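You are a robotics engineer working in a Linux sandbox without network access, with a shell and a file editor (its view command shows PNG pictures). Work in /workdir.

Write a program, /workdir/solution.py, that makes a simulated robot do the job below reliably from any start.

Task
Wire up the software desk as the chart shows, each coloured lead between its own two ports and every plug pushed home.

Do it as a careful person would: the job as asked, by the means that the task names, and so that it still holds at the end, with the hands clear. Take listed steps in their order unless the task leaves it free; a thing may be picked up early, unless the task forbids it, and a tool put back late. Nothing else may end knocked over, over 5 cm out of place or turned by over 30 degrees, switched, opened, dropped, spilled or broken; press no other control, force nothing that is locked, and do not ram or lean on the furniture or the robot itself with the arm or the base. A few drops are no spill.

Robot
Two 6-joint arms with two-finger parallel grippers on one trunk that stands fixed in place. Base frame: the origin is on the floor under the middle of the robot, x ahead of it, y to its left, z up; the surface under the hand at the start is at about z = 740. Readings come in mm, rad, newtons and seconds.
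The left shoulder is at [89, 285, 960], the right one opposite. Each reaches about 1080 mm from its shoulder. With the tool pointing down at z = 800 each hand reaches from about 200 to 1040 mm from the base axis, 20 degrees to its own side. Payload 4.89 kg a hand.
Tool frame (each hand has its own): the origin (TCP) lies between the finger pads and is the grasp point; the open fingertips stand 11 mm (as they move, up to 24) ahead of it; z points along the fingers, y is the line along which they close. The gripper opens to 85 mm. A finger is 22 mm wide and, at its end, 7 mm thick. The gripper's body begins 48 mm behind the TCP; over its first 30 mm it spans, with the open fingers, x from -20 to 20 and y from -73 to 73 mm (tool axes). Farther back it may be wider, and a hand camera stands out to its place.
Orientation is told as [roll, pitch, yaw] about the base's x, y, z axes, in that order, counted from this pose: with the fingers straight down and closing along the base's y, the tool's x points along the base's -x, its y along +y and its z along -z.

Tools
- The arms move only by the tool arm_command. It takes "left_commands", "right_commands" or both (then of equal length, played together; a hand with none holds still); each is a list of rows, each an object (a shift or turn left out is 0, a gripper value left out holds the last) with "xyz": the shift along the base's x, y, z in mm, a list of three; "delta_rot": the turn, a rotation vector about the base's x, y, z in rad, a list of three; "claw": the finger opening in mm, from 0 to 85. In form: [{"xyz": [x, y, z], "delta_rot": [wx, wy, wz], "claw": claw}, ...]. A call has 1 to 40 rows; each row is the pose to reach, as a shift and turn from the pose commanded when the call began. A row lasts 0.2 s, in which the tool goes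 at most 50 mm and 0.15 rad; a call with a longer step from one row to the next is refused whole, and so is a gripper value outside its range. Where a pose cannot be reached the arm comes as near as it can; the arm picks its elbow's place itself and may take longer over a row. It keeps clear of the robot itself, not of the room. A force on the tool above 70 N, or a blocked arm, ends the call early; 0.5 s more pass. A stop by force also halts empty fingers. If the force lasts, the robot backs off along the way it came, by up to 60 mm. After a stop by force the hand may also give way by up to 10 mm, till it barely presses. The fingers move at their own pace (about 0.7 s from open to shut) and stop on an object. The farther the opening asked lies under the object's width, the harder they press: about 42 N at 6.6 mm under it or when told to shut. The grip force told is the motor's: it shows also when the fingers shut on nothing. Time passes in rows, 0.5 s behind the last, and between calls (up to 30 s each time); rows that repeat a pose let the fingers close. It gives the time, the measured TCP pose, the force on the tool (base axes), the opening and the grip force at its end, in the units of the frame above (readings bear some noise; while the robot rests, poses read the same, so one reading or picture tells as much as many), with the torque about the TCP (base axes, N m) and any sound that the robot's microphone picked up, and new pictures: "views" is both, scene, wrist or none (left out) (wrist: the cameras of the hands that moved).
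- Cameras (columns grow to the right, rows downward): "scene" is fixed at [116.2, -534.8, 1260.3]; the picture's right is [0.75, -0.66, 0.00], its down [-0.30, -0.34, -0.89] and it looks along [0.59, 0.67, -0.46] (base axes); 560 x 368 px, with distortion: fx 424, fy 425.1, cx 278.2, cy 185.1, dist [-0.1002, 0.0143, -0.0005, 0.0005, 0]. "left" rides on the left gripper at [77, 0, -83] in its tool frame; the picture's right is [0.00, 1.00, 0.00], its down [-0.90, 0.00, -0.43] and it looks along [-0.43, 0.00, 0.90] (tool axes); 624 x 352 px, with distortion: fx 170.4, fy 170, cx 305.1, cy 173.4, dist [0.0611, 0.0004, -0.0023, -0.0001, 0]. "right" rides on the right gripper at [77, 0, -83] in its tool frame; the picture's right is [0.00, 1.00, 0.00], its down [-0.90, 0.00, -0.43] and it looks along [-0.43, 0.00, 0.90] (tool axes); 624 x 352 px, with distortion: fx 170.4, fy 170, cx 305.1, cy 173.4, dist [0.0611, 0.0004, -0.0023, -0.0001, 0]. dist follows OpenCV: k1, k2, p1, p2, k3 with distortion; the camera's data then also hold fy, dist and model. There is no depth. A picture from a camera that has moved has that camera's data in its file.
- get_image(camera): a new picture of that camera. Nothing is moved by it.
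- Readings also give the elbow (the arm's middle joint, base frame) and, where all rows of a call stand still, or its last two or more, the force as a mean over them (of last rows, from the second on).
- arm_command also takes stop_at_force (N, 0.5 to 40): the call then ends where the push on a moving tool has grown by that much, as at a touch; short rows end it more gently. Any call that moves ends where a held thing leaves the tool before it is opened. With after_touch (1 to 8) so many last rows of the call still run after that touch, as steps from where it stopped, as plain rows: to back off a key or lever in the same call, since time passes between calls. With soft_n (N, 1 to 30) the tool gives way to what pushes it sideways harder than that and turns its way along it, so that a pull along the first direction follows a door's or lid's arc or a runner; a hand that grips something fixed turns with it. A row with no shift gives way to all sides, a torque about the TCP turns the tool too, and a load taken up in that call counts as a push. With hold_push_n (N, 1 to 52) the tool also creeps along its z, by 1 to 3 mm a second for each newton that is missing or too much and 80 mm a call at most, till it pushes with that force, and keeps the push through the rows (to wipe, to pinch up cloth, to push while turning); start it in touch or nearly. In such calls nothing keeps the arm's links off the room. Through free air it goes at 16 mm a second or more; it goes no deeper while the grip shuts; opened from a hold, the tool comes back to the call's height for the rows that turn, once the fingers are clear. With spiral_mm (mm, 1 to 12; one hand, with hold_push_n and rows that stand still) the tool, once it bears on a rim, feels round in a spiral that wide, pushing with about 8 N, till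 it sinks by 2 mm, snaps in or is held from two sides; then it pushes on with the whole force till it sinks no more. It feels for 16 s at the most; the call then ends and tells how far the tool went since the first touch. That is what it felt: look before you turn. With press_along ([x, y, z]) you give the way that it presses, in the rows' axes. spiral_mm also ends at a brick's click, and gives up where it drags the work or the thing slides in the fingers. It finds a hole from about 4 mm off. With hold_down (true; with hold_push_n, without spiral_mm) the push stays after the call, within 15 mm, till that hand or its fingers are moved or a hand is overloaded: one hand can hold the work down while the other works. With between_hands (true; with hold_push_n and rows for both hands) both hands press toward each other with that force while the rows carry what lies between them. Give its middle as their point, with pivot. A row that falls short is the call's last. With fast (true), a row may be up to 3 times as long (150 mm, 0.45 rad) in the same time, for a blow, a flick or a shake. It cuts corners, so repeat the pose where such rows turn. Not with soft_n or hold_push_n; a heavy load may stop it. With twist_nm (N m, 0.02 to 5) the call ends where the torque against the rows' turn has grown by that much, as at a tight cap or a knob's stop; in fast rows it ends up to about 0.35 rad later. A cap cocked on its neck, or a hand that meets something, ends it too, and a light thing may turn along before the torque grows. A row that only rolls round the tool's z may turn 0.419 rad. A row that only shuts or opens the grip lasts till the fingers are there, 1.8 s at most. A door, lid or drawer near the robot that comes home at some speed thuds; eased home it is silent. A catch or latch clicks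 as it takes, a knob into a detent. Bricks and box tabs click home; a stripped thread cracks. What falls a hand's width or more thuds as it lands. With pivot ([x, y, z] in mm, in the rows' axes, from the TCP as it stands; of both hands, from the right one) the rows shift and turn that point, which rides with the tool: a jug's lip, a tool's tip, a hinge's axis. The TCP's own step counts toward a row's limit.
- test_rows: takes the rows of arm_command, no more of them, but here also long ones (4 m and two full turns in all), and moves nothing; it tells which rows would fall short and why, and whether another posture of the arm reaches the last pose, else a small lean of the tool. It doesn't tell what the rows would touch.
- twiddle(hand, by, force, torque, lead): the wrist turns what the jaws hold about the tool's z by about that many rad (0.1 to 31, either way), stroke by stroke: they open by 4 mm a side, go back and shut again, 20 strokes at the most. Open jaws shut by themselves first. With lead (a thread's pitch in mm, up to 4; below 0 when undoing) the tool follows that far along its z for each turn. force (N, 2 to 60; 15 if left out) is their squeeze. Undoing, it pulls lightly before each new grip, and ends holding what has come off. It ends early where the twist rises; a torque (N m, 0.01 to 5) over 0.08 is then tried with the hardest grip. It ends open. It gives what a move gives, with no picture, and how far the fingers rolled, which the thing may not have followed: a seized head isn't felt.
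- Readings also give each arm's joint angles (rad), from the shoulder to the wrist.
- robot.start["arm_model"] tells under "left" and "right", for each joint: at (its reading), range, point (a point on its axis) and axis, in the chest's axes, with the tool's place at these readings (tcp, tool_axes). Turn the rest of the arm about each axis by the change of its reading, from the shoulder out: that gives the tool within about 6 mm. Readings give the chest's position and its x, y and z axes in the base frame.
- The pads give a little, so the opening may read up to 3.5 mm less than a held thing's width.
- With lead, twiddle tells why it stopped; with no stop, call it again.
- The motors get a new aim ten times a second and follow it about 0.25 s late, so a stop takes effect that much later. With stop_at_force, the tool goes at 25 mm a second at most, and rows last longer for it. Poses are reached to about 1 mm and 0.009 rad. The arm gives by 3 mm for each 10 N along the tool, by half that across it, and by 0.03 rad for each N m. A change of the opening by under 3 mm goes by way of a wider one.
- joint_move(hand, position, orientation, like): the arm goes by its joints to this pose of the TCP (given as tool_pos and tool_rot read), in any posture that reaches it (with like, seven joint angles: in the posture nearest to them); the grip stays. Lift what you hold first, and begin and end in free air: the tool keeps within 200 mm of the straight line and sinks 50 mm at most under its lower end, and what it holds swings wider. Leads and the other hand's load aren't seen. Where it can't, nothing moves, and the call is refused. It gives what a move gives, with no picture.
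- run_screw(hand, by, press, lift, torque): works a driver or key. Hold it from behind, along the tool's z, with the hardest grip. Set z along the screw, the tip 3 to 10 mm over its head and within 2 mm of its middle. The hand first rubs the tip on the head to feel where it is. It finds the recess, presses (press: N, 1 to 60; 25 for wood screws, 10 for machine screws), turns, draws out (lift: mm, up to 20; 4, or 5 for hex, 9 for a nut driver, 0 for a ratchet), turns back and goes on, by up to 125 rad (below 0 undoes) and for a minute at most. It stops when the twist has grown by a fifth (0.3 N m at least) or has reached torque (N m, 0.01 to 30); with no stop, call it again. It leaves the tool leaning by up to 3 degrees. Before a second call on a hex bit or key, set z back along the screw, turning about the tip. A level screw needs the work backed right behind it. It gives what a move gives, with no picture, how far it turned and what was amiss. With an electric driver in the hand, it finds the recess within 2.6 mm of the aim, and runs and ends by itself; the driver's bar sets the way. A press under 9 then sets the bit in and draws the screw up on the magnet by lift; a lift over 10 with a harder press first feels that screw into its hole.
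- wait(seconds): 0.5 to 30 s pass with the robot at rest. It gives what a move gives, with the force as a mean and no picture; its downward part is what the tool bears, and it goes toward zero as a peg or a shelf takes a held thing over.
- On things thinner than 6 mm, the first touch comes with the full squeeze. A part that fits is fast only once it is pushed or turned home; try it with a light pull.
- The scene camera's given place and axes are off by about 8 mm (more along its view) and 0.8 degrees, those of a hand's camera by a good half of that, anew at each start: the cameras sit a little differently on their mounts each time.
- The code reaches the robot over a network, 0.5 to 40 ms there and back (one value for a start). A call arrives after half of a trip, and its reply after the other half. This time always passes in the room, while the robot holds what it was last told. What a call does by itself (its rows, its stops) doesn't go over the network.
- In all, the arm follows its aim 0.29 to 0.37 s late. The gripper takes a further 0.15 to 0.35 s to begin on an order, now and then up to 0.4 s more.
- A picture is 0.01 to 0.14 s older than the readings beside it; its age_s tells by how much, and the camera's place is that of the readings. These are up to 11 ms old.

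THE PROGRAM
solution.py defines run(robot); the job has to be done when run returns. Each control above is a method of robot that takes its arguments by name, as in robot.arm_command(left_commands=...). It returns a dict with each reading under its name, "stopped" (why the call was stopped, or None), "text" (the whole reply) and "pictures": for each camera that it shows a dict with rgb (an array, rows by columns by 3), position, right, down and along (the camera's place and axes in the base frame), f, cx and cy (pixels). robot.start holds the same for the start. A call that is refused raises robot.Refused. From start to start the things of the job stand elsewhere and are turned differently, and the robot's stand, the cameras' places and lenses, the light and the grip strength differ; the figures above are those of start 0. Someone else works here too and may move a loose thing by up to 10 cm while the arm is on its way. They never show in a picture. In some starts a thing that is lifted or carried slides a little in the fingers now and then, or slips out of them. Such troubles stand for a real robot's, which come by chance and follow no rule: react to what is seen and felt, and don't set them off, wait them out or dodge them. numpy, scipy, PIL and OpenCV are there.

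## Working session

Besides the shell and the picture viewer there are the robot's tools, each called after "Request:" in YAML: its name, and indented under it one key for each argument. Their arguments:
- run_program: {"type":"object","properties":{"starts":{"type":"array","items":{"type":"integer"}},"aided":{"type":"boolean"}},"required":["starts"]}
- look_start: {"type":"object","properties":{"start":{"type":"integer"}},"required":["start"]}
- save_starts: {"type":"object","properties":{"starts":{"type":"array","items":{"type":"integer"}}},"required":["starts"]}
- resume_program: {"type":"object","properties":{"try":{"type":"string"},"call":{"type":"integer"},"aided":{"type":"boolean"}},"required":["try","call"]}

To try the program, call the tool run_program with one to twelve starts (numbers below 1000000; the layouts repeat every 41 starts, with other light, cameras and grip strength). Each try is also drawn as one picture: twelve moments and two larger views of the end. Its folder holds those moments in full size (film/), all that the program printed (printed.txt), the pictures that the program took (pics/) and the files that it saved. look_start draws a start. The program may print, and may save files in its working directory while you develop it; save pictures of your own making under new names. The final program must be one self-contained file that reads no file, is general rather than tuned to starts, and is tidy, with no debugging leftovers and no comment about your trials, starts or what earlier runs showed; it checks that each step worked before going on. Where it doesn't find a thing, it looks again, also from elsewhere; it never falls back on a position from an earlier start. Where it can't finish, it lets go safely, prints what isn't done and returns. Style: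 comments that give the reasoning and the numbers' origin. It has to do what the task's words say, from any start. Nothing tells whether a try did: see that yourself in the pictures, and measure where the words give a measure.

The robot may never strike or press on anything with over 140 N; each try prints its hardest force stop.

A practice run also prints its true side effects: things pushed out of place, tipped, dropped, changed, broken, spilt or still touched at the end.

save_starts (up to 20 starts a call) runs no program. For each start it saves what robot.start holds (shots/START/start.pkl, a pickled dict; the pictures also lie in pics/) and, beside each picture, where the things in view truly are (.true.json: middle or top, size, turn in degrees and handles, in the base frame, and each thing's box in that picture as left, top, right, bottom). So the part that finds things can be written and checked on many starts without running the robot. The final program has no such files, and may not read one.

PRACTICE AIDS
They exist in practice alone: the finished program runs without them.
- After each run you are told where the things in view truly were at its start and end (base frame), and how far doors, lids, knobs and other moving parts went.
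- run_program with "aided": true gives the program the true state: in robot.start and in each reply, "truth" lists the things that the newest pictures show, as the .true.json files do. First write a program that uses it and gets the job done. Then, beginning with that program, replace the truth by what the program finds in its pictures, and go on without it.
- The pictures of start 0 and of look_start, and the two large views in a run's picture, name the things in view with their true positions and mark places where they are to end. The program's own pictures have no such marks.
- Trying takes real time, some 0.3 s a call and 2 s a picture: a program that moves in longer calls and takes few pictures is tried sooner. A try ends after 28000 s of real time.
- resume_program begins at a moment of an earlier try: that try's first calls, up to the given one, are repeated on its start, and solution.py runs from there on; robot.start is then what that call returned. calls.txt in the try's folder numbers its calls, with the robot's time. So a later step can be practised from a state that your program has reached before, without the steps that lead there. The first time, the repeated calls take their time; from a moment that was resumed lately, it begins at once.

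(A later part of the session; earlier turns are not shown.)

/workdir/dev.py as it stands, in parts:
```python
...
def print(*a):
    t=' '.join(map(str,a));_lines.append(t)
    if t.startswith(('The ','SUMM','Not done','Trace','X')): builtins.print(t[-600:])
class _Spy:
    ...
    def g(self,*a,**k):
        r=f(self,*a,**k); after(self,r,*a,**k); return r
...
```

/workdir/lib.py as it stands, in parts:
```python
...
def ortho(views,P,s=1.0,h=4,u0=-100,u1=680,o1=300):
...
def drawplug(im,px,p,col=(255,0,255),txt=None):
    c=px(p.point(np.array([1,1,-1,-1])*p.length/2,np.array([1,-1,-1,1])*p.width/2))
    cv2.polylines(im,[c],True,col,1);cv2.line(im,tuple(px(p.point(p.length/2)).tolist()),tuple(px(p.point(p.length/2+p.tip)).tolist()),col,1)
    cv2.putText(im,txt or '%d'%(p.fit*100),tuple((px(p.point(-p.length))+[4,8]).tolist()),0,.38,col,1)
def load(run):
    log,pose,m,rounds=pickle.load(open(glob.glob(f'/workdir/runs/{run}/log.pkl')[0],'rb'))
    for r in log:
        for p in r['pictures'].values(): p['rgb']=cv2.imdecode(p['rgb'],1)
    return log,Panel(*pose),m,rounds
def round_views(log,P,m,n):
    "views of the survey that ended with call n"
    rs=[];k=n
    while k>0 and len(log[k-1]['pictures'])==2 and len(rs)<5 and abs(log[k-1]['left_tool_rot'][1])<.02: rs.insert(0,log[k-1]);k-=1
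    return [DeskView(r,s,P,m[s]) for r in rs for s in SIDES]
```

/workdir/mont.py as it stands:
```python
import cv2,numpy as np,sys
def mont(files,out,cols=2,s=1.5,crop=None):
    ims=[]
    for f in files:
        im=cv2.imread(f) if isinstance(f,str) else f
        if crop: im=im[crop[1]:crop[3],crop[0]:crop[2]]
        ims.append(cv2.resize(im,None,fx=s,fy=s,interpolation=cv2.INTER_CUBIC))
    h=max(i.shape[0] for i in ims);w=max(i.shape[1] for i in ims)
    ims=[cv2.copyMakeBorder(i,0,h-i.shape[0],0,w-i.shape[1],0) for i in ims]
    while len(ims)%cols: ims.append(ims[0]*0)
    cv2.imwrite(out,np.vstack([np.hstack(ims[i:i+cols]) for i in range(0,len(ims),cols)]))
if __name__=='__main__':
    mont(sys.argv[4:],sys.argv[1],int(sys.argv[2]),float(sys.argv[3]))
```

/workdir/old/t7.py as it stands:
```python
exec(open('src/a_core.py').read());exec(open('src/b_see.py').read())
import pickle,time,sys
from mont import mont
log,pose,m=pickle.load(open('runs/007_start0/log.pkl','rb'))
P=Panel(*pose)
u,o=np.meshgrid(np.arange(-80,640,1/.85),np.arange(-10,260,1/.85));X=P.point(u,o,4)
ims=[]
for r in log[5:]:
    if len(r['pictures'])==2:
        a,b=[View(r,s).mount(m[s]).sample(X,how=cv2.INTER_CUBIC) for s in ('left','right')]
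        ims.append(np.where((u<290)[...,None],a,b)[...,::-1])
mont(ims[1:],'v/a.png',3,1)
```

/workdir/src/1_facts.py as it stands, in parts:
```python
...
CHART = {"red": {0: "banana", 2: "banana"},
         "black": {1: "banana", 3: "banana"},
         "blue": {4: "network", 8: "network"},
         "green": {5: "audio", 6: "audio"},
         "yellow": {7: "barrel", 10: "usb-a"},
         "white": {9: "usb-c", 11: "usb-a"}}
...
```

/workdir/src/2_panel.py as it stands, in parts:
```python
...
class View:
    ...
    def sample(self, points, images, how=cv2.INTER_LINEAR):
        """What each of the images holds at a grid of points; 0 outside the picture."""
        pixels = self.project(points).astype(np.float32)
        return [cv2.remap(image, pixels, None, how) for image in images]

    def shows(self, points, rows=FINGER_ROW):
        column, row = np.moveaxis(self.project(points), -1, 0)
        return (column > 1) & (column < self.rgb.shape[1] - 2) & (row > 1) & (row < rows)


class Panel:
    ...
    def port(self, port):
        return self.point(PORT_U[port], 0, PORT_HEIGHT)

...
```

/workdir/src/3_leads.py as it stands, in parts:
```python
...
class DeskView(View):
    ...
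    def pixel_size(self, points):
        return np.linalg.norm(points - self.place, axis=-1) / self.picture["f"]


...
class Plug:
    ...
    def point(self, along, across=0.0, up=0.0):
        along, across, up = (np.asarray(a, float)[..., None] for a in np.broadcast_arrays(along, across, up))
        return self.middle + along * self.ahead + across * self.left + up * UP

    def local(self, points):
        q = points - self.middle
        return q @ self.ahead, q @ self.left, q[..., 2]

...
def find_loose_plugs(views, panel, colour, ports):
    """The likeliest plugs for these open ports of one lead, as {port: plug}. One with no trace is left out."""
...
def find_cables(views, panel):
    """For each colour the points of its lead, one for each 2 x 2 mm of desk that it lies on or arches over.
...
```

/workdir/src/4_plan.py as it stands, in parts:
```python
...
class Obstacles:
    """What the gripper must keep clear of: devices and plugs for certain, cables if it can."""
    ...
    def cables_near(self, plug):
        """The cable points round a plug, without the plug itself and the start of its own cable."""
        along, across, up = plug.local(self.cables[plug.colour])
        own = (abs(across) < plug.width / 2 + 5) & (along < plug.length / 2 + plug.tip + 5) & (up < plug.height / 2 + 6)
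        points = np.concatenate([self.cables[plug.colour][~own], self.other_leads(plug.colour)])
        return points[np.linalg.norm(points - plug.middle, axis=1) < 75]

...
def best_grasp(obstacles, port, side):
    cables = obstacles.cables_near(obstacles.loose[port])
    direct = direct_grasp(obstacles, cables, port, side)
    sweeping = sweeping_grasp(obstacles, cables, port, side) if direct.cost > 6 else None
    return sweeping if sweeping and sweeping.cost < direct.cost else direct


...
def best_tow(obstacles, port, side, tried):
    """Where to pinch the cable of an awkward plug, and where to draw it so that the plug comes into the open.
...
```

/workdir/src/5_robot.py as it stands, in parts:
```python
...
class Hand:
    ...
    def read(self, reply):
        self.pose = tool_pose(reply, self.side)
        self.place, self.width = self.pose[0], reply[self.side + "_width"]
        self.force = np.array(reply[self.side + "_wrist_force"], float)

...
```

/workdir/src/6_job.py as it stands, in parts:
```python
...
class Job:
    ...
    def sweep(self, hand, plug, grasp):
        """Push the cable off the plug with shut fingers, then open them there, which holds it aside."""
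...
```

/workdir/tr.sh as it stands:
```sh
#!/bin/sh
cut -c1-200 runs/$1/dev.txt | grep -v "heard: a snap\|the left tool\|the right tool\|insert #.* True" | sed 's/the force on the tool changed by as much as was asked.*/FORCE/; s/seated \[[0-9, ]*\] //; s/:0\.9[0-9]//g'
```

```bash
cd /workdir && cat dev.py mkexp.py film.py z3.py t7.py; ls runs
```

```text
# ================= DEV ONLY =================
import pickle, time, traceback, builtins
_lines=[]
def print(*a):
    t=' '.join(map(str,a));_lines.append(t)
    if t.startswith(('The ','SUMM','Not done','Trace','X')): builtins.print(t[-600:])
class _Spy:
    def __init__(s, robot):
        s.r=robot; s.start=robot.start; s.Refused=robot.Refused; s.log=[]; s.n=0
    def arm_command(s, **a):
        r=s.r.arm_command(**a); s.n+=1
        q={k:v for k,v in r.items() if k not in('pictures','truth')}
        q['pictures']={c:{**p,'rgb':cv2.imencode('.png',np.asarray(p['rgb']))[1]} for c,p in r['pictures'].items()}
        q['args']=a; q['n']=s.n; s.log.append(q)
        ex=[l for l in r['text'].split('\n') if l.startswith(('heard','stopped','the left tool','the right tool','row ')) or 'short' in l]
        ex=[l.replace('; the commanded pose is now the measured one','').replace('it sank and bears again, or is held from two sides','sank') for l in ex]
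        if ex: print('     #%d'%s.n,' | '.join(ex)[:260])
        return r
def _wrap(cls,name,after):
    f=getattr(cls,name)
    def g(self,*a,**k):
        r=f(self,*a,**k); after(self,r,*a,**k); return r
    setattr(cls,name,g)
def _loc(j,p): return '(%d,%d,%d)'%tuple(np.round(j.panel.local(p)))
_rounds=[]
def _sv(j,r):
    _rounds.append((j.robot.robot.n,set(j.placed),{k:(p.colour,p.kind,p.middle,p.yaw,p.on_edge) for k,p in r.loose.items()}))
    print('#%d r%d t=%d seated'%(j.robot.robot.n,len(_rounds)-1,j.robot.reply['clock']),sorted(j.placed),'loose',' '.join('%d:%.2f'%(k,p.fit) for k,p in r.loose.items()))
_wrap(Job,'survey',_sv)
_c=Job.connect
def _connect(j,hand,ob,port,g):
    plug=ob.loose[port]
    print('  connect',port,plug.colour,hand.side,_loc(j,plug.middle),'yaw %d %s| gap %.1f sweep %s back %.1f tilt %d sw %d open %d cost %.1f'%(np.degrees(plug.yaw),'EDGE'*plug.on_edge,g.gap,None if g.sweep is None else g.sweep[:2].round(),g.back,round(np.degrees(g.tilt)),round(np.degrees(g.swivel)),g.opening,g.cost))
    return _c(j,hand,ob,port,g)
Job.connect=_connect
_wrap(Job,'take',lambda j,r,h,pose,w,s:print('    take #%d'%j.robot.robot.n,r,'off',np.round(h.place-pose[0],1),'w',h.width,'F',j.robot.reply[h.side+'_wrist_force']))
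_wrap(Job,'tow',lambda j,r,h,a,b,*c:print('  TOW',_loc(j,a[0]),_loc(j,b[0]),r))
_wrap(Job,'press_home',lambda j,r,h,p:print('  PRESS',p,r))
_wrap(Job,'insert',lambda j,r,h,plug,port,ready:print('    insert #%d'%j.robot.robot.n,r,'past home',np.round(h.place-ready[0]-(plug.tip+5)*j.panel.inward,1),'w',h.width))
_wrap(Job,'find_devices',lambda j,r:print('panel',j.panel.pose.round(3) if j.panel else None))
_run=run
def run(robot):
    spy=_Spy(robot); jobs=[]
    init=Job.__init__
    def keep(self,r): init(self,r); jobs.append(self)
    Job.__init__=keep
    t=time.time()
    try: _run(spy)
    except Exception: print(traceback.format_exc())
    finally:
        Job.__init__=init
        j=jobs[0]
        print('SUMMARY seated %d tries %s tows %d pops %d clock %d real %d cpu %d'%(len(j.latched),{k:v for k,v in j.tries.items() if v>1},len(j.pinched),j.robot.heard.count('pop'),j.robot.reply['clock'],time.time()-t,time.process_time()))
        open('dev.txt','w').write('\n'.join(_lines)+'\n')
        pickle.dump((spy.log,j.panel.pose if j.panel else None,j.mounts,_rounds),open('log.pkl','wb'))
# mkexp.py RUN:round,RUN:round [body.py] : solution.py that resumes with that round's knowledge and runs body(job)
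import sys,pickle,subprocess,numpy as np
states={}
for item in sys.argv[1].split(','):
    run,i=item.split(':');log,pose,m,rounds=pickle.load(open(f'runs/{run}/log.pkl','rb'));n,seated,_=rounds[int(i)]
    states[log[n-1]['clock']]=(np.array(pose).tolist(),{k:v.tolist() for k,v in m.items()},sorted(seated));print(run,'call',n)
body=open(sys.argv[2]).read() if len(sys.argv)>2 else 'def body(j): j.wire_up(); j.finish()\n'
open('exp.py','w').write(f'''
{body}
def _run(robot):
    states={states};pose,m,seated=states[min(states,key=lambda t:abs(t-robot.start['clock']))]
    j=Job(robot);j.panel=Panel(*pose);j.mounts={{k:np.array(v) for k,v in m.items()}}
    j.placed=set(seated);j.latched=set(j.placed);j.find_devices=lambda:True
    body(j)
''')
subprocess.call(['./build.sh','exp.py'])
exec(open('lib.py').read())
log,P,m,rounds=load(sys.argv[1]);sel=eval(sys.argv[2]) if len(sys.argv)>2 else range(len(rounds));s=float(sys.argv[3]) if len(sys.argv)>3 else .62
ims=[]
for i in sel:
    if i>=len(rounds): break
    n,seated=rounds[i][:2];im,px=ortho(round_views(log,P,m,n),P,s,o1=260,u0=-80,u1=660)
    cv2.putText(im,'%d #%d'%(i,n),(15,im.shape[0]-6),0,.5,(255,0,255),1);ims.append(im)
mont(ims,'v/a.png',max(1,int(1900/ims[0].shape[1])),1)
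exec(open('lib.py').read())
# z3.py "[(run,round,colour,u,out,half),...]": 3 sharpest views + colour map
ims=[];cache={}
for run,i,c,u,o,H in eval(sys.argv[1]):
    if run not in cache: cache[run]=load(run)
    log,P,m,rounds=cache[run];vs=round_views(log,P,m,rounds[i][0])
    vs=sorted(vs,key=lambda v:v.pixel_size(P.point(u,o,0))+9*(not v.shows(P.point(u,o,0))))[:3]
    s=240/2/H;U,O=np.meshgrid(np.arange(240)/s+u-H,np.arange(240)/s+o-H)
    for v in vs:
        im,a,w=v.sample(P.point(U,O,4),[v.rgb,v.maps[c],v.weights[c]],cv2.INTER_CUBIC)
        ims+=[im[:,:,::-1].copy(),np.uint8(np.clip(np.dstack([a,a,np.maximum(a,.5*(1-w))]),0,1)*255)]
mont(ims,'v/a.png',6,1)
exec(open('lib.py').read())
ims=[]
for run,i,ks in eval(sys.argv[1]):
    log,P,m,rounds=load(run);seated=rounds[i][1]
    vs=round_views(log,P,m,rounds[i][0])
    loose={}
    for c in CHART:
        ports=[k for k in CHART[c] if k not in seated]
        if ports: loose.update(find_loose_plugs(vs,P,c,ports))
    ob=Obstacles(P,seated,loose,find_cables(vs,P));im,px=ortho(vs,P,1.2,u0=130,u1=630,o1=270)
    for k in ks:
        p=loose[k];side='left' if p.middle[1]+P.port(k)[1]>0 else 'right';g=best_grasp(ob,k,side);t=time.time();tw=best_tow(ob,k,side,[])
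        print(run,i,k,np.round(P.local(p.middle)),round(np.degrees(p.yaw)),'fit %.2f back'%p.fit,g.back,'tilt',round(np.degrees(g.tilt)),'gap',g.gap,round(np.degrees(g.swivel)),round(g.opening),None if g.sweep is None else g.sweep.round(),'cost',round(g.cost,1),'under',round(way_from_under(ob,p,g)),'| tow %.1f'%tw[0],'%.1fs'%(time.time()-t))
        drawplug(im,px,p)
        if tw[1]: cv2.arrowedLine(im,tuple(px(tw[1][0]).tolist()),tuple(px(tw[2][0]).tolist()),(0,0,0),1)
        for s_,y in follow_cable(p,ob.cables[p.colour]): cv2.circle(im,tuple(px(s_).tolist()),1,(255,0,255))
    ims.append(im)
mont(ims,'v/a.png',3,1)
002_start1
003_start0
004_start0
005_start0
006_start1
006_start10
006_start2
006_start3
006_start4
006_start5
007_start0
008_start0
008_start3
009_start0
009_start12
009_start16
009_start2
009_start3
009_start4
010_start16
011_start16
012_start16
013_start16
014_start2
```

```bash
cd /workdir && ./tr.sh 013_start16; python film.py 013_start16 "range(20)" 0.62
```

```text
#3 r0 t=523 loose 5:0.85 6:0.80 9:0.86
    take #9 True off [-0.9 -0.1 -0.2] w 3.1 F [-0.1, 0.8, -0.1]
  TOW (434,82,24) (477,150,31) None
#15 r1 t=559 loose 5:0.86 6:0.80 9:0.83
    take #20 True off [ 0.1 -0.1  0.2] w 3.0 F [0.3, -0.2, -0.1]
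  TOW (433,107,24) (472,145,31) None
#26 r2 t=594 loose 5:0.86 6:0.80 9:0.79
    take #31 True off [-0.1  0.1  0. ] w 3.3 F [0.4, 0.8, 0.9]
  TOW (442,140,24) (521,128,31) None
#37 r3 t=631 loose 5:0.86 6:0.80 9
  connect 9 white right (428,85,5) yaw 35 | gap 0.5 sweep None back 16.5 tilt 10 sw 0 open 22 cost 2.3
    take #42 True off [-0.1 -0.2 -0. ] w 11.9 F [0.3, -0.2, 0.7]
#52 r4 t=678 loose 5:0.85 6:0.80
     #56 stopped in row 7 (right hand): FORCE
     #58 stopped in row 4 (right hand): FORCE
    take #58 False off [0.2 0.7 3.7] w 5.5 F [-0.8, -0.8, 2.6]
  TOW (217,93,24) (217,173,31) the fingers did not close on its cable
The green plug for speaker LINE: the fingers did not close on its cable.
#63 r5 t=709 loose 5:0.86 6:0.86
     #67 stopped in row 7 (right hand): FORCE
     #69 stopped in row 4 (right hand): FORCE
    take #69 False off [0.4 0.4 3.6] w 7.0 F [-0.1, 0.2, 1.6]
  TOW (234,114,24) (232,194,31) the fingers did not close on its cable
The green plug for speaker LINE: the fingers did not close on its cable.
#74 r6 t=741 loose 5:0.86 6:0.86
    take #81 True off [0.  0.1 0.5] w 2.8 F [-0.4, 0.0, -1.3]
  TOW (343,186,24) (344,291,31) None
#87 r7 t=782 loose 5:0.63 6:0.59
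    take #92 True off [-0.3  0.4  0.1] w 2.3 F [0.2, 0.9, 0.2]
  TOW (313,213,24) (240,289,31) None
#98 r8 t=818 loose 5:0.70 6:0.85
    take #103 True off [-0.2 -0.4 -0.4] w 2.2 F [-0.9, -1.2, 3.7]
  TOW (257,196,24) (254,276,31) None
     #106 heard: thud
#109 r9 t=851 loose 5 6:0.88
    take #114 True off [ 0.3 -0.   0. ] w 3.2 F [-0.5, -0.2, 0.0]
  TOW (326,235,24) (413,294,31) None
#120 r10 t=885 loose 5:0.86 6:0.85
    take #125 True off [ 0.5 -0.2  0.4] w 2.4 F [-0.3, 0.9, 0.3]
  TOW (316,260,24) (417,230,31) None
#133 r11 t=925 loose 5:0.69
    take #138 True off [-0.   0.3  0. ] w 2.6 F [-0.2, 0.0, 0.6]
  TOW (433,209,24) (531,248,31) None
#144 r12 t=960 loose 5:0.77 6:0.80
    take #149 True off [-0.4  0.   0.4] w 2.5 F [-0.7, -0.2, -0.9]
  TOW (492,224,24) (593,253,31) None
#155 r13 t=997 loose 5:0.86 6
  connect 5 green right (411,232,4) yaw 79 | gap 4.4 sweep None back 22.5 tilt 5 sw 0 open 19 cost 7.4
     #160 stopped in row 1 (right hand): the held thing left the tool
    take #160 True off [-0.4 -0.7  1.1] w 0.3 F [-0.3, -0.4, 1.3]
The green plug for tester AUDIO: the fingers closed on 0.3 mm.
#165 r14 t=1025 loose 5:0.86 6
    take #170 True off [ 0.3 -0.   0.1] w 2.8 F [0.0, 0.3, -0.4]
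  TOW (470,237,24) (546,265,31) None
#178 r15 t=1064 loose 5 6:0.47
  connect 5 green right (447,215,4) yaw 58 | gap 4.4 sweep None back 25.5 tilt 5 sw 0 open 19 cost 9.3
    take #183 True off [0.4 0.6 3.5] w 0.0 F [-2.3, -0.5, 6.9]
The green plug for tester AUDIO: the fingers closed on 0.0 mm.
#190 r16 t=1098 loose 5 6:0.47
     #194 stopped in row 7 (right hand): FORCE
    take #195 True off [-0.9  0.3 -0.2] w 3.4 F [0.2, 0.4, 0.4]
  TOW (510,250,24) (589,258,31) None
#203 r17 t=1137 loose 5:0.88
  connect 5 green right (534,236,4) yaw 39 | gap 4.4 sweep None back 25.5 tilt 5 sw 0 open 19 cost 9.4
     #209 stopped in row 2 (right hand): the force on the tool passed its limit at 70 N (the readings are from after the stop)
    take #209 True off [ 0.5 -0.1  3.7] w 0.0 F [-1.4, -0.1, 3.3]
The green plug for tester AUDIO: the fingers closed on 0.0 mm.
#216 r18 t=1169 loose 5:0.88
    take #221 True off [0.4 0.5 0.6] w 2.8 F [0.1, 1.3, 0.0]
  TOW (557,265,24) (634,244,31) None
#229 r19 t=1207 loose 5:0.88
  connect 5 green right (612,226,5) yaw 51 | gap 0.5 sweep None back 25.5 tilt 10 sw 0 open 19 cost 6.6
    take #236 True off [ 0.4 -1.2  1.8] w 9.3 F [3.2, -1.7, 5.1]
#247 r20 t=1272 loose 6:0.57
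The green plug for speaker LINE: there is no room to grasp it.
#254 r21 t=1290 loose 6:0.57
The green plug for speaker LINE: there is no room to grasp it.
#261 r22 t=1309 loose 6:0.56
The green plug for speaker LINE: there is no room to grasp it.
#268 r23 t=1327 loose 6:0.58
The green plug for speaker LINE: there is no room to grasp it.
#275 r24 t=1345 loose 6:0.57
The green plug for speaker LINE: there is no room to grasp it.
#282 r25 t=1363 loose 6:0.56
The green plug for speaker LINE: there is no room to grasp it.
#289 r26 t=1381 loose 6:0.57
The green plug for speaker LINE: there is no room to grasp it.
#296 r27 t=1399 loose 6:0.57
Not done: green to speaker LINE.
SUMMARY seated 11 tries {5: 11, 6: 12, 9: 4} tows 15 pops 0 clock 1403 real 852 cpu 132
```

View /workdir/v/a.png

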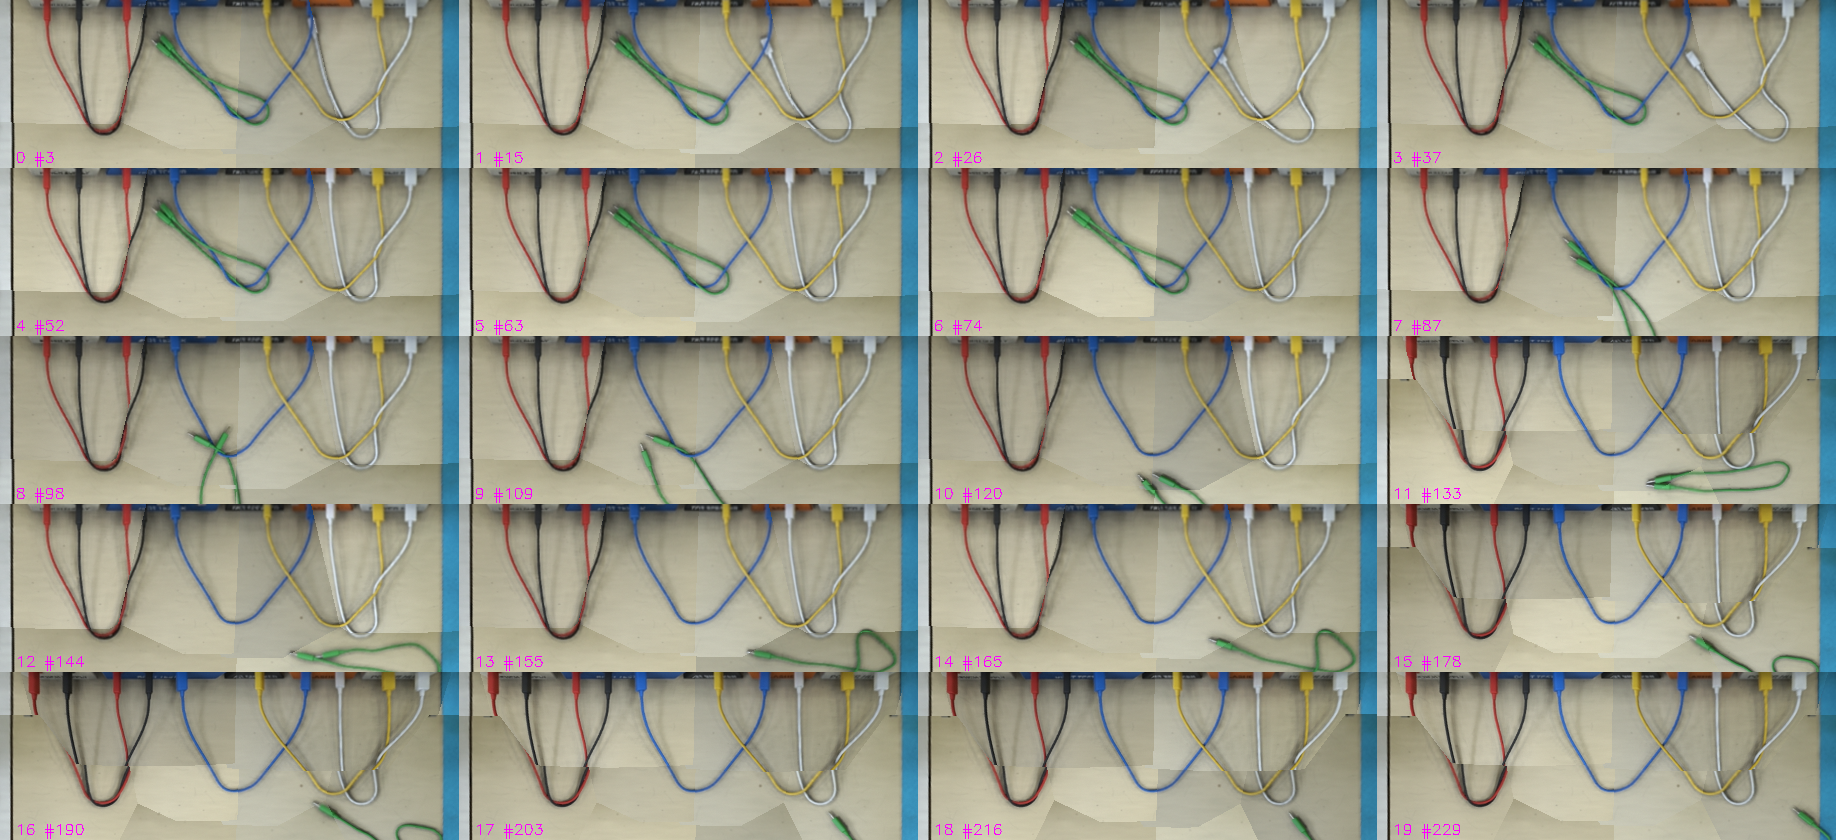

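```bash
cd /workdir && ./tr.sh 014_start2 | head -50; python film.py 014_start2 "range(8)" 0.8
```

```text
#5 r0 t=543 loose 5:0.89 6:0.81 9:0.47
The white plug for flasher POWER: there is no room to grasp it.
#12 r1 t=565 loose 5:0.89 6:0.81 9:0.47
The white plug for flasher POWER: there is no room to grasp it.
#19 r2 t=587 loose 5:0.89 6:0.81 9:0.49
The white plug for flasher POWER: there is no room to grasp it.
#26 r3 t=610 loose 5:0.89 6:0.81 9:0.47
The white plug for flasher POWER: there is no room to grasp it.
#33 r4 t=633 loose 5:0.89 6:0.80 9:0.47
The white plug for flasher POWER: there is no room to grasp it.
#40 r5 t=655 loose 5:0.89 6:0.80 9:0.47
The white plug for flasher POWER: there is no room to grasp it.
#47 r6 t=676 loose 5:0.89 6:0.80 9:0.47
The white plug for flasher POWER: there is no room to grasp it.
#54 r7 t=699 loose 5:0.89 6:0.80 9:0.48
The white plug for flasher POWER: there is no room to grasp it.
#61 r8 t=724 loose 5:0.89 6:0.80 9:0.47
The white plug for flasher POWER: there is no room to grasp it.
#68 r9 t=749 loose 5:0.89 6:0.81 9:0.48
The white plug for flasher POWER: there is no room to grasp it.
#75 r10 t=769 loose 5:0.89 6:0.80 9:0.47
The white plug for flasher POWER: there is no room to grasp it.
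#82 r11 t=789 loose 5:0.89 6:0.81 9:0.47
The white plug for flasher POWER: there is no room to grasp it.
#89 r12 t=811 loose 5:0.89 6:0.81 9:0.47
  connect 5 green right (313,109,5) yaw 112 | gap 0.5 sweep [-11.   5.] back 16.5 tilt 10 sw 0 open 19 cost 12.2
    take #98 True off [0.9 0.4 0.2] w 9.1 F [-0.5, 0.1, 0.4]
#107 r13 t=869 loose 6:0.84 9:0.65
    take #112 True off [ 0.2 -0.1  0.1] w 2.4 F [-0.6, -0.1, -0.5]
  TOW (346,85,24) (300,179,31) None
#118 r14 t=910 loose 6:0.71 9
  connect 6 green right (269,102,2) yaw 2 | gap 0.5 sweep [  0. -12.] back 19.5 tilt 15 sw 0 open 19 cost 7.6
The green plug for speaker LINE: it no longer lay where it was seen.
#125 r15 t=932 loose 6:0.72 9
    take #130 True off [-0.3 -0.1 -0. ] w 2.4 F [-0.1, -0.2, -0.4]
     #131 stopped in row 3 (right hand): FORCE
  TOW (269,173,24) (229,211,31) None
#136 r16 t=965 loose 6:0.65 9:0.89
  connect 6 green right (270,102,3) yaw 0 | gap 0.5 sweep [ -5. -11.] back 22.5 tilt 15 sw 0 open 19 cost 8.5
    take #144 True off [-0.6 -0.5 -0.3] w 9.0 F [0.3, -0.4, 0.3]
#153 r17 t=1018 loose 9
Not done: white to flasher POWER.
SUMMARY seated 11 tries {6: 4, 9: 12} tows 2 pops 0 clock 1025 real 534 cpu 147
```

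View /workdir/v/a.png

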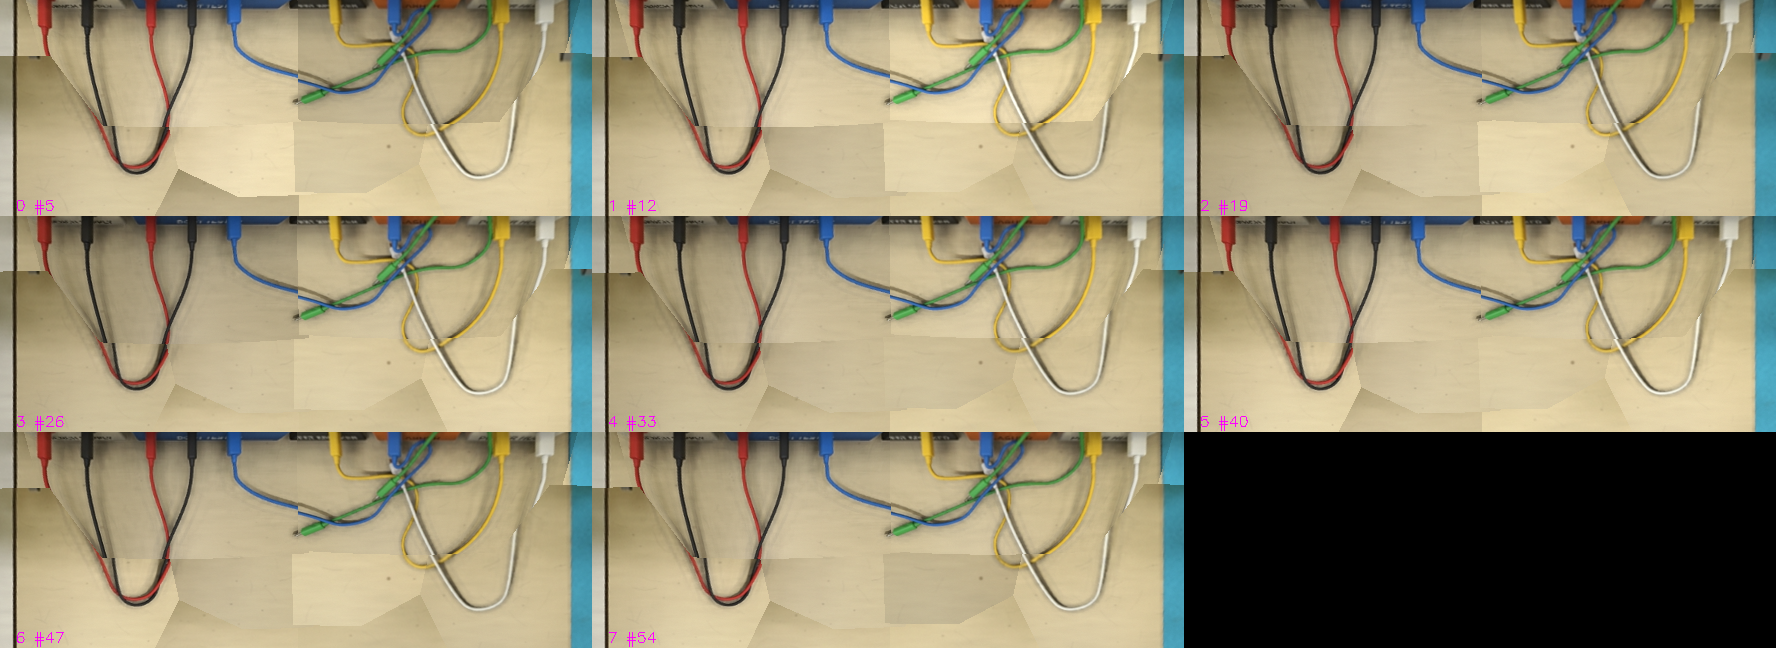

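```bash
cd /workdir && cat lib.py; python film.py 009_start2 "range(12)" 0.8; ./tr.sh 009_start2 | grep connect | head -14
```

```text
import glob,pickle,time,sys,json
for f in sorted(glob.glob('/workdir/src/[1-6]*.py')): exec(compile(open(f).read(),f,'exec'))
from mont import mont
BGR={'red':(0,0,255),'green':(0,200,0),'blue':(255,80,0),'yellow':(0,220,255),'white':(255,255,255),'black':(0,0,0)}
def ortho(views,P,s=1.0,h=4,u0=-100,u1=680,o1=300):
    u,o=np.meshgrid(np.arange(u0,u1,1/s),np.arange(-10,o1,1/s));X=P.point(u,o,h)
    out=np.zeros(u.shape+(3,),np.uint8);best=np.full(u.shape,1e9)
    for v in views:
        im,=v.sample(X,[v.rgb],cv2.INTER_CUBIC)
        d=np.linalg.norm(X-v.place,axis=-1)+1000*~v.shows(X)
        m=d<best;out[m]=im[m][:,::-1];best[m]=d[m]
    def px(p):
        a,b,_=P.local(np.asarray(p));return np.int32(np.round(np.stack([(a-u0)*s,(b+10)*s],-1)))
    return out,px
def drawplug(im,px,p,col=(255,0,255),txt=None):
    c=px(p.point(np.array([1,1,-1,-1])*p.length/2,np.array([1,-1,-1,1])*p.width/2))
    cv2.polylines(im,[c],True,col,1);cv2.line(im,tuple(px(p.point(p.length/2)).tolist()),tuple(px(p.point(p.length/2+p.tip)).tolist()),col,1)
    cv2.putText(im,txt or '%d'%(p.fit*100),tuple((px(p.point(-p.length))+[4,8]).tolist()),0,.38,col,1)
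def load(run):
    log,pose,m,rounds=pickle.load(open(glob.glob(f'/workdir/runs/{run}/log.pkl')[0],'rb'))
    for r in log:
        for p in r['pictures'].values(): p['rgb']=cv2.imdecode(p['rgb'],1)
    return log,Panel(*pose),m,rounds
def round_views(log,P,m,n):
    "views of the survey that ended with call n"
    rs=[];k=n
    while k>0 and len(log[k-1]['pictures'])==2 and len(rs)<5 and abs(log[k-1]['left_tool_rot'][1])<.02: rs.insert(0,log[k-1]);k-=1
    return [DeskView(r,s,P,m[s]) for r in rs for s in SIDES]
  connect 0 red left (94,49,5) yaw 15 | gap 0.5 sweep None back 19.5 tilt 10 sw 0 open 20 cost 0.5
  connect 2 red left (135,35,6) yaw -14 | gap 0.5 sweep None back 19.5 tilt 10 sw 0 open 20 cost 0.5
  connect 3 black left (46,138,5) yaw 23 | gap 0.5 sweep None back 19.5 tilt 10 sw 0 open 20 cost 0.5
  connect 1 black left (-8,147,6) yaw 58 | gap 0.5 sweep None back 28.5 tilt 15 sw 0 open 20 cost 3.9
  connect 4 blue left (319,55,6) yaw -16 | gap 0.5 sweep None back 16.5 tilt 21 sw 0 open 24 cost 1.0
  connect 7 yellow right (533,146,4) yaw 10 | gap 0.5 sweep None back 16.5 tilt 15 sw 0 open 20 cost 1.0
  connect 10 yellow right (568,128,4) yaw -64 | gap 0.5 sweep None back 16.5 tilt 10 sw 0 open 26 cost 1.1
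  connect 11 white right (341,180,6) yaw -20 | gap 0.5 sweep None back 19.5 tilt 15 sw 0 open 26 cost 2.4
  connect 8 blue right (332,102,7) yaw -37 | gap 0.5 sweep None back 19.5 tilt 10 sw 0 open 24 cost 1.1
  connect 9 white right (280,144,4) yaw 85 | gap 4.4 sweep [21.  7.] back 22.5 tilt 0 sw 0 open 22 cost 16.5
  connect 5 green right (365,131,7) yaw 98 | gap 0.5 sweep [19. 11.] back 16.5 tilt 10 sw 0 open 19 cost 11.2
```

View /workdir/v/a.png

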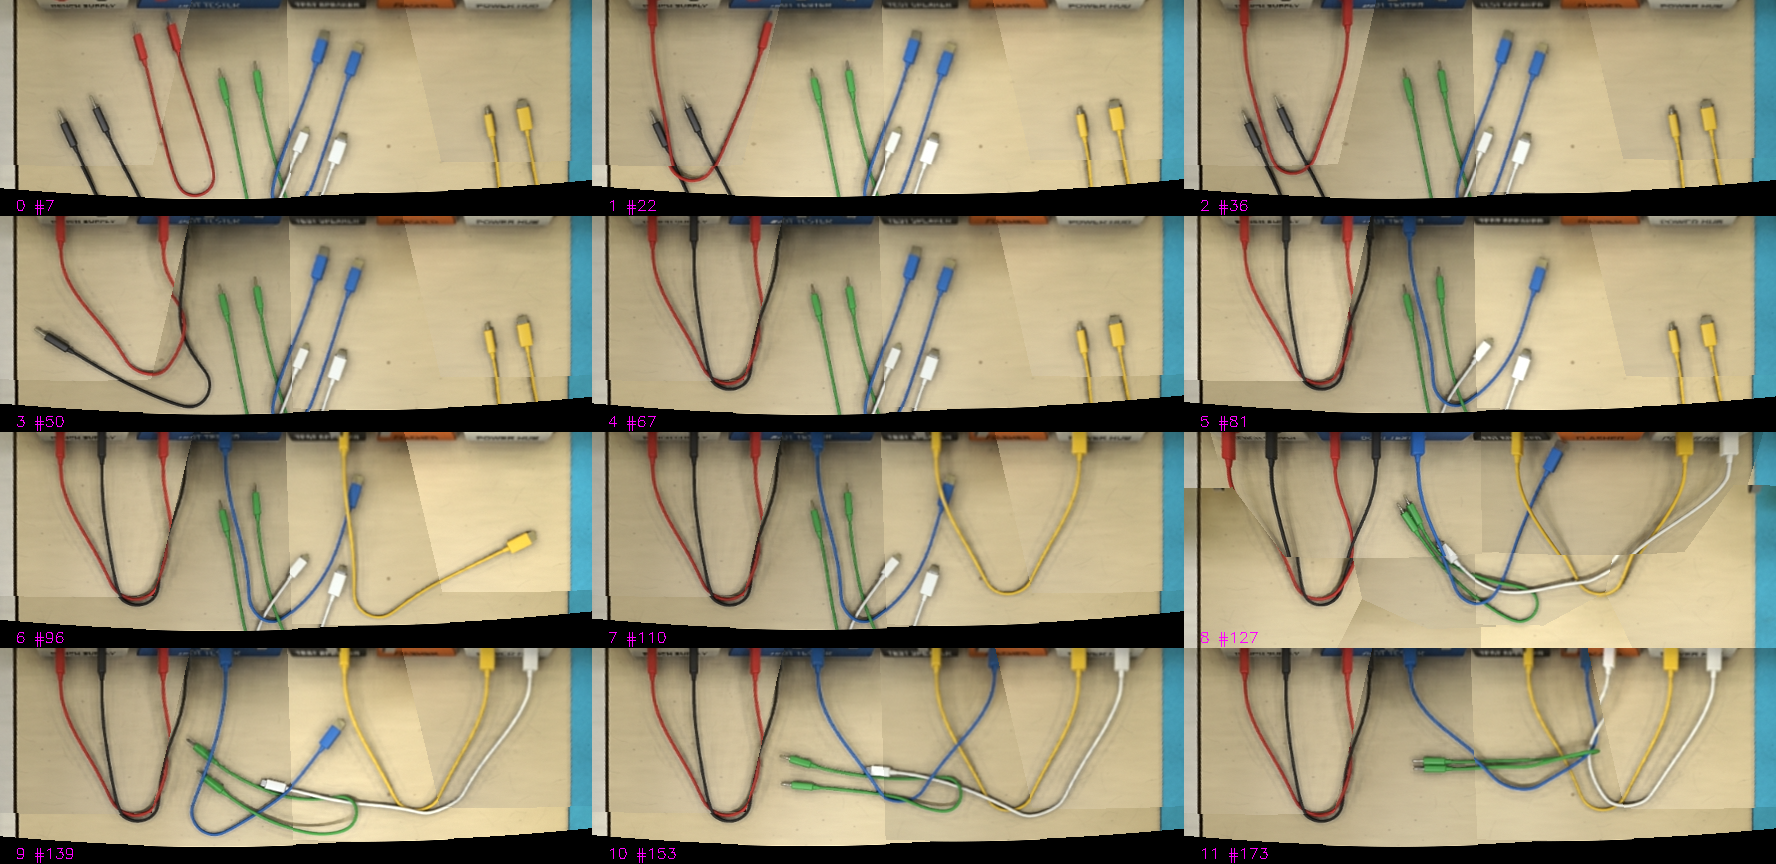

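```bash
cd /workdir && ls shots | tr '\n' ' '; python - <<'E'
import json,glob
for s in [0,1,2,3,16]:
    f=glob.glob(f'shots/{s}/pics/*scene*.true.json')[0]
    d=json.load(open(f))
    print(s, type(d))
    things=d if isinstance(d,list) else d.get('things',d)
    if s==0:
        for t in things: print(t)
E
```

```text
0 1 10 11 12 13 14 15 16 17 18 19 2 3 4 5 6 7 8 9 0 <class 'dict'>
{'name': 'red patch lead', 'centre': [548.0, 211.0, 743.0], 'corners': [[473.0, 195.0, 742.0], [641.0, 186.0, 745.0], [642.0, 230.0, 745.0], [474.0, 231.0, 742.0]], 'top_z': 745.0, 'box': [182, 195, 253, 227]}
{'name': 'red banana plug', 'centre': [673.0, 229.0, 745.0], 'size': [10.0, 10.0, 49.0], 'yaw': -92.0, 'tilt': 90, 'foot_top_z': [740.0, 750.0], 'box': [243, 188, 262, 196]}
{'name': 'red banana plug', 'centre': [671.0, 185.0, 745.0], 'size': [10.0, 10.0, 49.0], 'yaw': -92.0, 'tilt': 90, 'foot_top_z': [740.0, 750.0], 'box': [253, 195, 272, 203]}
{'name': 'black patch lead', 'centre': [603.0, 356.0, 743.0], 'corners': [[526.0, 346.0, 742.0], [693.0, 325.0, 745.0], [698.0, 368.0, 745.0], [530.0, 382.0, 742.0]], 'top_z': 745.0, 'box': [173, 170, 238, 195]}
{'name': 'black banana plug', 'centre': [728.0, 365.0, 745.0], 'size': [10.0, 10.0, 49.0], 'yaw': -96.0, 'tilt': 90, 'foot_top_z': [740.0, 750.0], 'box': [230, 164, 247, 171]}
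{'name': 'black banana plug', 'centre': [723.0, 322.0, 745.0], 'size': [10.0, 10.0, 49.0], 'yaw': -96.0, 'tilt': 90, 'foot_top_z': [740.0, 750.0], 'box': [238, 170, 256, 177]}
{'name': 'blue patch lead', 'centre': [587.0, -9.0, 743.0], 'corners': [[508.0, -10.0, 742.0], [516.0, -45.0, 742.0], [684.0, -8.0, 745.0], [674.0, 35.0, 745.0]], 'top_z': 746.0, 'box': [259, 222, 325, 273]}
{'name': 'blue network plug', 'centre': [700.0, 41.0, 745.0], 'size': [14.0, 11.0, 41.0], 'yaw': -76.0, 'tilt': 90, 'foot_top_z': [740.0, 751.0], 'box': [306, 212, 320, 224]}
{'name': 'blue network plug', 'centre': [710.0, -2.0, 745.0], 'size': [14.0, 11.0, 41.0], 'yaw': -76.0, 'tilt': 90, 'foot_top_z': [740.0, 751.0], 'box': [323, 218, 337, 230]}
{'name': 'green patch lead', 'centre': [568.0, 136.0, 742.0], 'corners': [[487.0, 131.0, 742.0], [659.0, 101.0, 744.0], [666.0, 144.0, 744.0], [492.0, 164.0, 742.0]], 'top_z': 745.0, 'box': [205, 205, 283, 238]}
{'name': 'green audio plug', 'centre': [692.0, 141.0, 744.0], 'size': [9.0, 9.0, 41.0], 'yaw': -98.0, 'tilt': 90, 'foot_top_z': [740.0, 749.0], 'box': [271, 200, 289, 207]}
{'name': 'green audio plug', 'centre': [686.0, 97.0, 744.0], 'size': [9.0, 9.0, 41.0], 'yaw': -98.0, 'tilt': 90, 'foot_top_z': [740.0, 749.0], 'box': [283, 208, 300, 214]}
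{'name': 'yellow patch lead', 'centre': [567.0, -236.0, 742.0], 'corners': [[487.0, -230.0, 742.0], [492.0, -263.0, 742.0], [667.0, -245.0, 744.0], [657.0, -211.0, 745.0]], 'top_z': 745.0, 'box': [335, 280, 412, 348]}
{'name': 'yellow barrel plug', 'centre': [682.0, -210.0, 745.0], 'size': [10.0, 10.0, 38.0], 'yaw': -86.0, 'tilt': 90, 'foot_top_z': [740.0, 750.0], 'box': [392, 270, 406, 283]}
{'name': 'yellow usb plug', 'centre': [691.0, -246.0, 744.0], 'size': [16.0, 8.0, 37.0], 'yaw': -93.0, 'tilt': 90, 'foot_top_z': [740.0, 748.0], 'box': [410, 277, 428, 291]}
{'name': 'white patch lead', 'centre': [642.0, -130.0, 742.0], 'corners': [[567.0, -160.0, 742.0], [584.0, -188.0, 742.0], [732.0, -95.0, 744.0], [710.0, -57.0, 743.0]], 'top_z': 744.0, 'box': [336, 235, 370, 297]}
1 <class 'dict'>
2 <class 'dict'>
3 <class 'dict'>
16 <class 'dict'>
```

```bash
cd /workdir && cat > t9.py <<'E'
exec(open('lib.py').read())
ims=[]
for run,sel in eval(sys.argv[1]):
  log,P,m,rounds=load(run)
  for i in sel:
    n=rounds[i][0];vs=round_views(log,P,m,n);im,px=ortho(vs,P,float(sys.argv[2]),o1=400,u0=-80,u1=660)
    cv2.putText(im,'%s %d #%d'%(run[4:],i,n),(15,im.shape[0]-6),0,.5,(255,0,255),1);ims.append(im)
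  print(run,P.pose)
mont(ims,'v/a.png',max(1,int(1900/ims[0].shape[1])),1)
E
python t9.py "[('013_start16',[8,9,10,12,13,15,17,19,20])]" 0.8
```

```text
013_start16 [ 8.80062086e+02  1.87707829e+02  7.39860870e+02 -3.54656084e-04]
```

View /workdir/v/a.png

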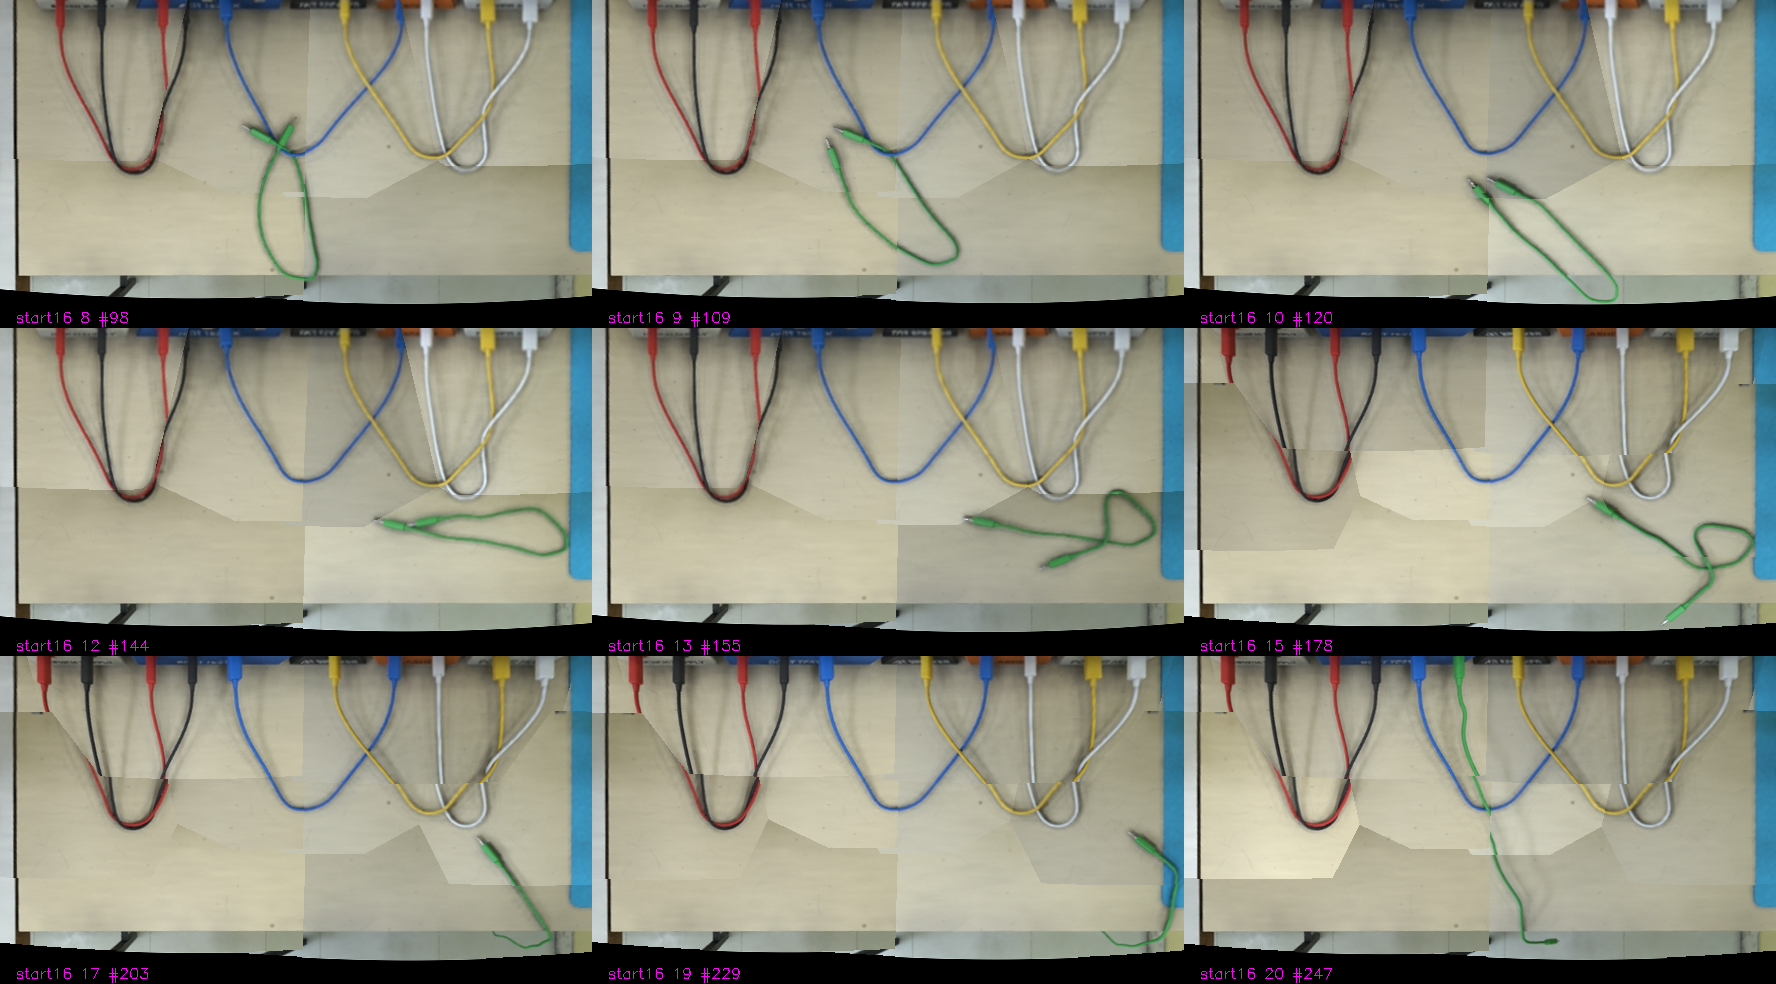

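```bash
cd /workdir && cat > t10.py <<'E'
exec(open('lib.py').read())
# cable points (colour by height) round plugs
ims=[]
for run,i,ks in eval(sys.argv[1]):
    log,P,m,rounds=load(run);seated=rounds[i][1]
    vs=round_views(log,P,m,rounds[i][0])
    loose={}
    for c in CHART:
        ports=[k for k in CHART[c] if k not in seated]
        if ports: loose.update(find_loose_plugs(vs,P,c,ports))
    ob=Obstacles(P,seated,loose,find_cables(vs,P))
    for k in ks:
        p=loose[k];u,o,h=P.local(p.middle);S=3.2
        U,O=np.meshgrid(np.arange(380)/S+u-60,np.arange(380)/S+o-60)
        v=min(vs,key=lambda v:v.pixel_size(p.middle)+9*(not v.shows(p.middle)))
        im=v.sample(P.point(U,O,4),[v.rgb],cv2.INTER_CUBIC)[0][:,:,::-1].copy()
        def px(q):
            a,b,_=P.local(np.asarray(q));return np.int32(np.round(np.stack([(a-u+60)*S,(b-o+60)*S],-1)))
        drawplug(im,px,p)
        for q in ob.cables_near(p):
            col=cv2.applyColorMap(np.uint8([[min(255,(q[2]-P.desk_z)*7)]]),cv2.COLORMAP_JET)[0,0].tolist()
            cv2.circle(im,tuple(px(q).tolist()),2,col,-1)
        side='left' if p.middle[1]+P.port(k)[1]>0 else 'right';t=time.time();g=best_grasp(ob,k,side);t=time.time()-t
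        tw=best_tow(ob,k,side,[])
        if tw[1]: cv2.arrowedLine(im,tuple(px(tw[1][0]).tolist()),tuple(px(tw[2][0]).tolist()),(0,0,0),1)
        cv2.putText(im,'%s r%d p%d c%.1f t%.1f'%(run[4:],i,k,g.cost,tw[0]),(5,372),0,.5,(0,0,0),1)
        print(run,i,k,np.round(P.local(p.middle)),round(np.degrees(p.yaw)),'fit %.2f back'%p.fit,g.back,'tilt',round(np.degrees(g.tilt)),'gap',g.gap,round(np.degrees(g.swivel)),round(g.opening),None if g.sweep is None else g.sweep.round(),'cost',round(g.cost,1),'%.1fs'%t)
        ims.append(im)
mont(ims,'v/a.png',5,1)
E
python t10.py "[('013_start16',9,[5,6]),('013_start16',10,[5,6]),('013_start16',13,[5,6]),('013_start16',14,[5,6]),('013_start16',4,[5,6])]"
```

```text
013_start16 9 5 [223. 188.   4.] 20 fit 0.91 back 16.5 tilt 10 gap 0.5 0 19 None cost 1.4 0.0s
013_start16 9 6 [247. 159.   5.] 67 fit 0.88 back 16.5 tilt 10 gap 4.4 0 15 None cost 14.0 0.2s
013_start16 10 5 [293. 233.   4.] 42 fit 0.86 back 22.5 tilt 5 gap 4.4 0 19 [-8.  9.  0.] cost 16.2 0.4s
013_start16 10 6 [323. 223.   4.] 63 fit 0.85 back 25.5 tilt 5 gap 4.4 0 19 None cost 8.1 0.2s
013_start16 13 5 [411. 232.   4.] 79 fit 0.86 back 22.5 tilt 5 gap 4.4 0 19 None cost 7.4 0.2s
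013_start16 13 6 [504. 281.   5.] 111 fit 0.95 back 16.5 tilt 15 gap 0.5 0 19 None cost 1.2 0.0s
013_start16 14 5 [415. 216.   4.] 70 fit 0.86 back 25.5 tilt 5 gap 4.4 0 19 None cost 7.6 0.1s
013_start16 14 6 [505. 281.   5.] 111 fit 0.95 back 16.5 tilt 15 gap 0.5 0 19 None cost 1.2 0.0s
013_start16 4 5 [185.  70.   4.] 50 fit 0.85 back 16.5 tilt 0 gap 0.5 0 19 None cost 100.0 0.3s
013_start16 4 6 [190.  61.   6.] 43 fit 0.80 back 16.5 tilt 0 gap 0.5 0 19 None cost 100.0 0.3s
```

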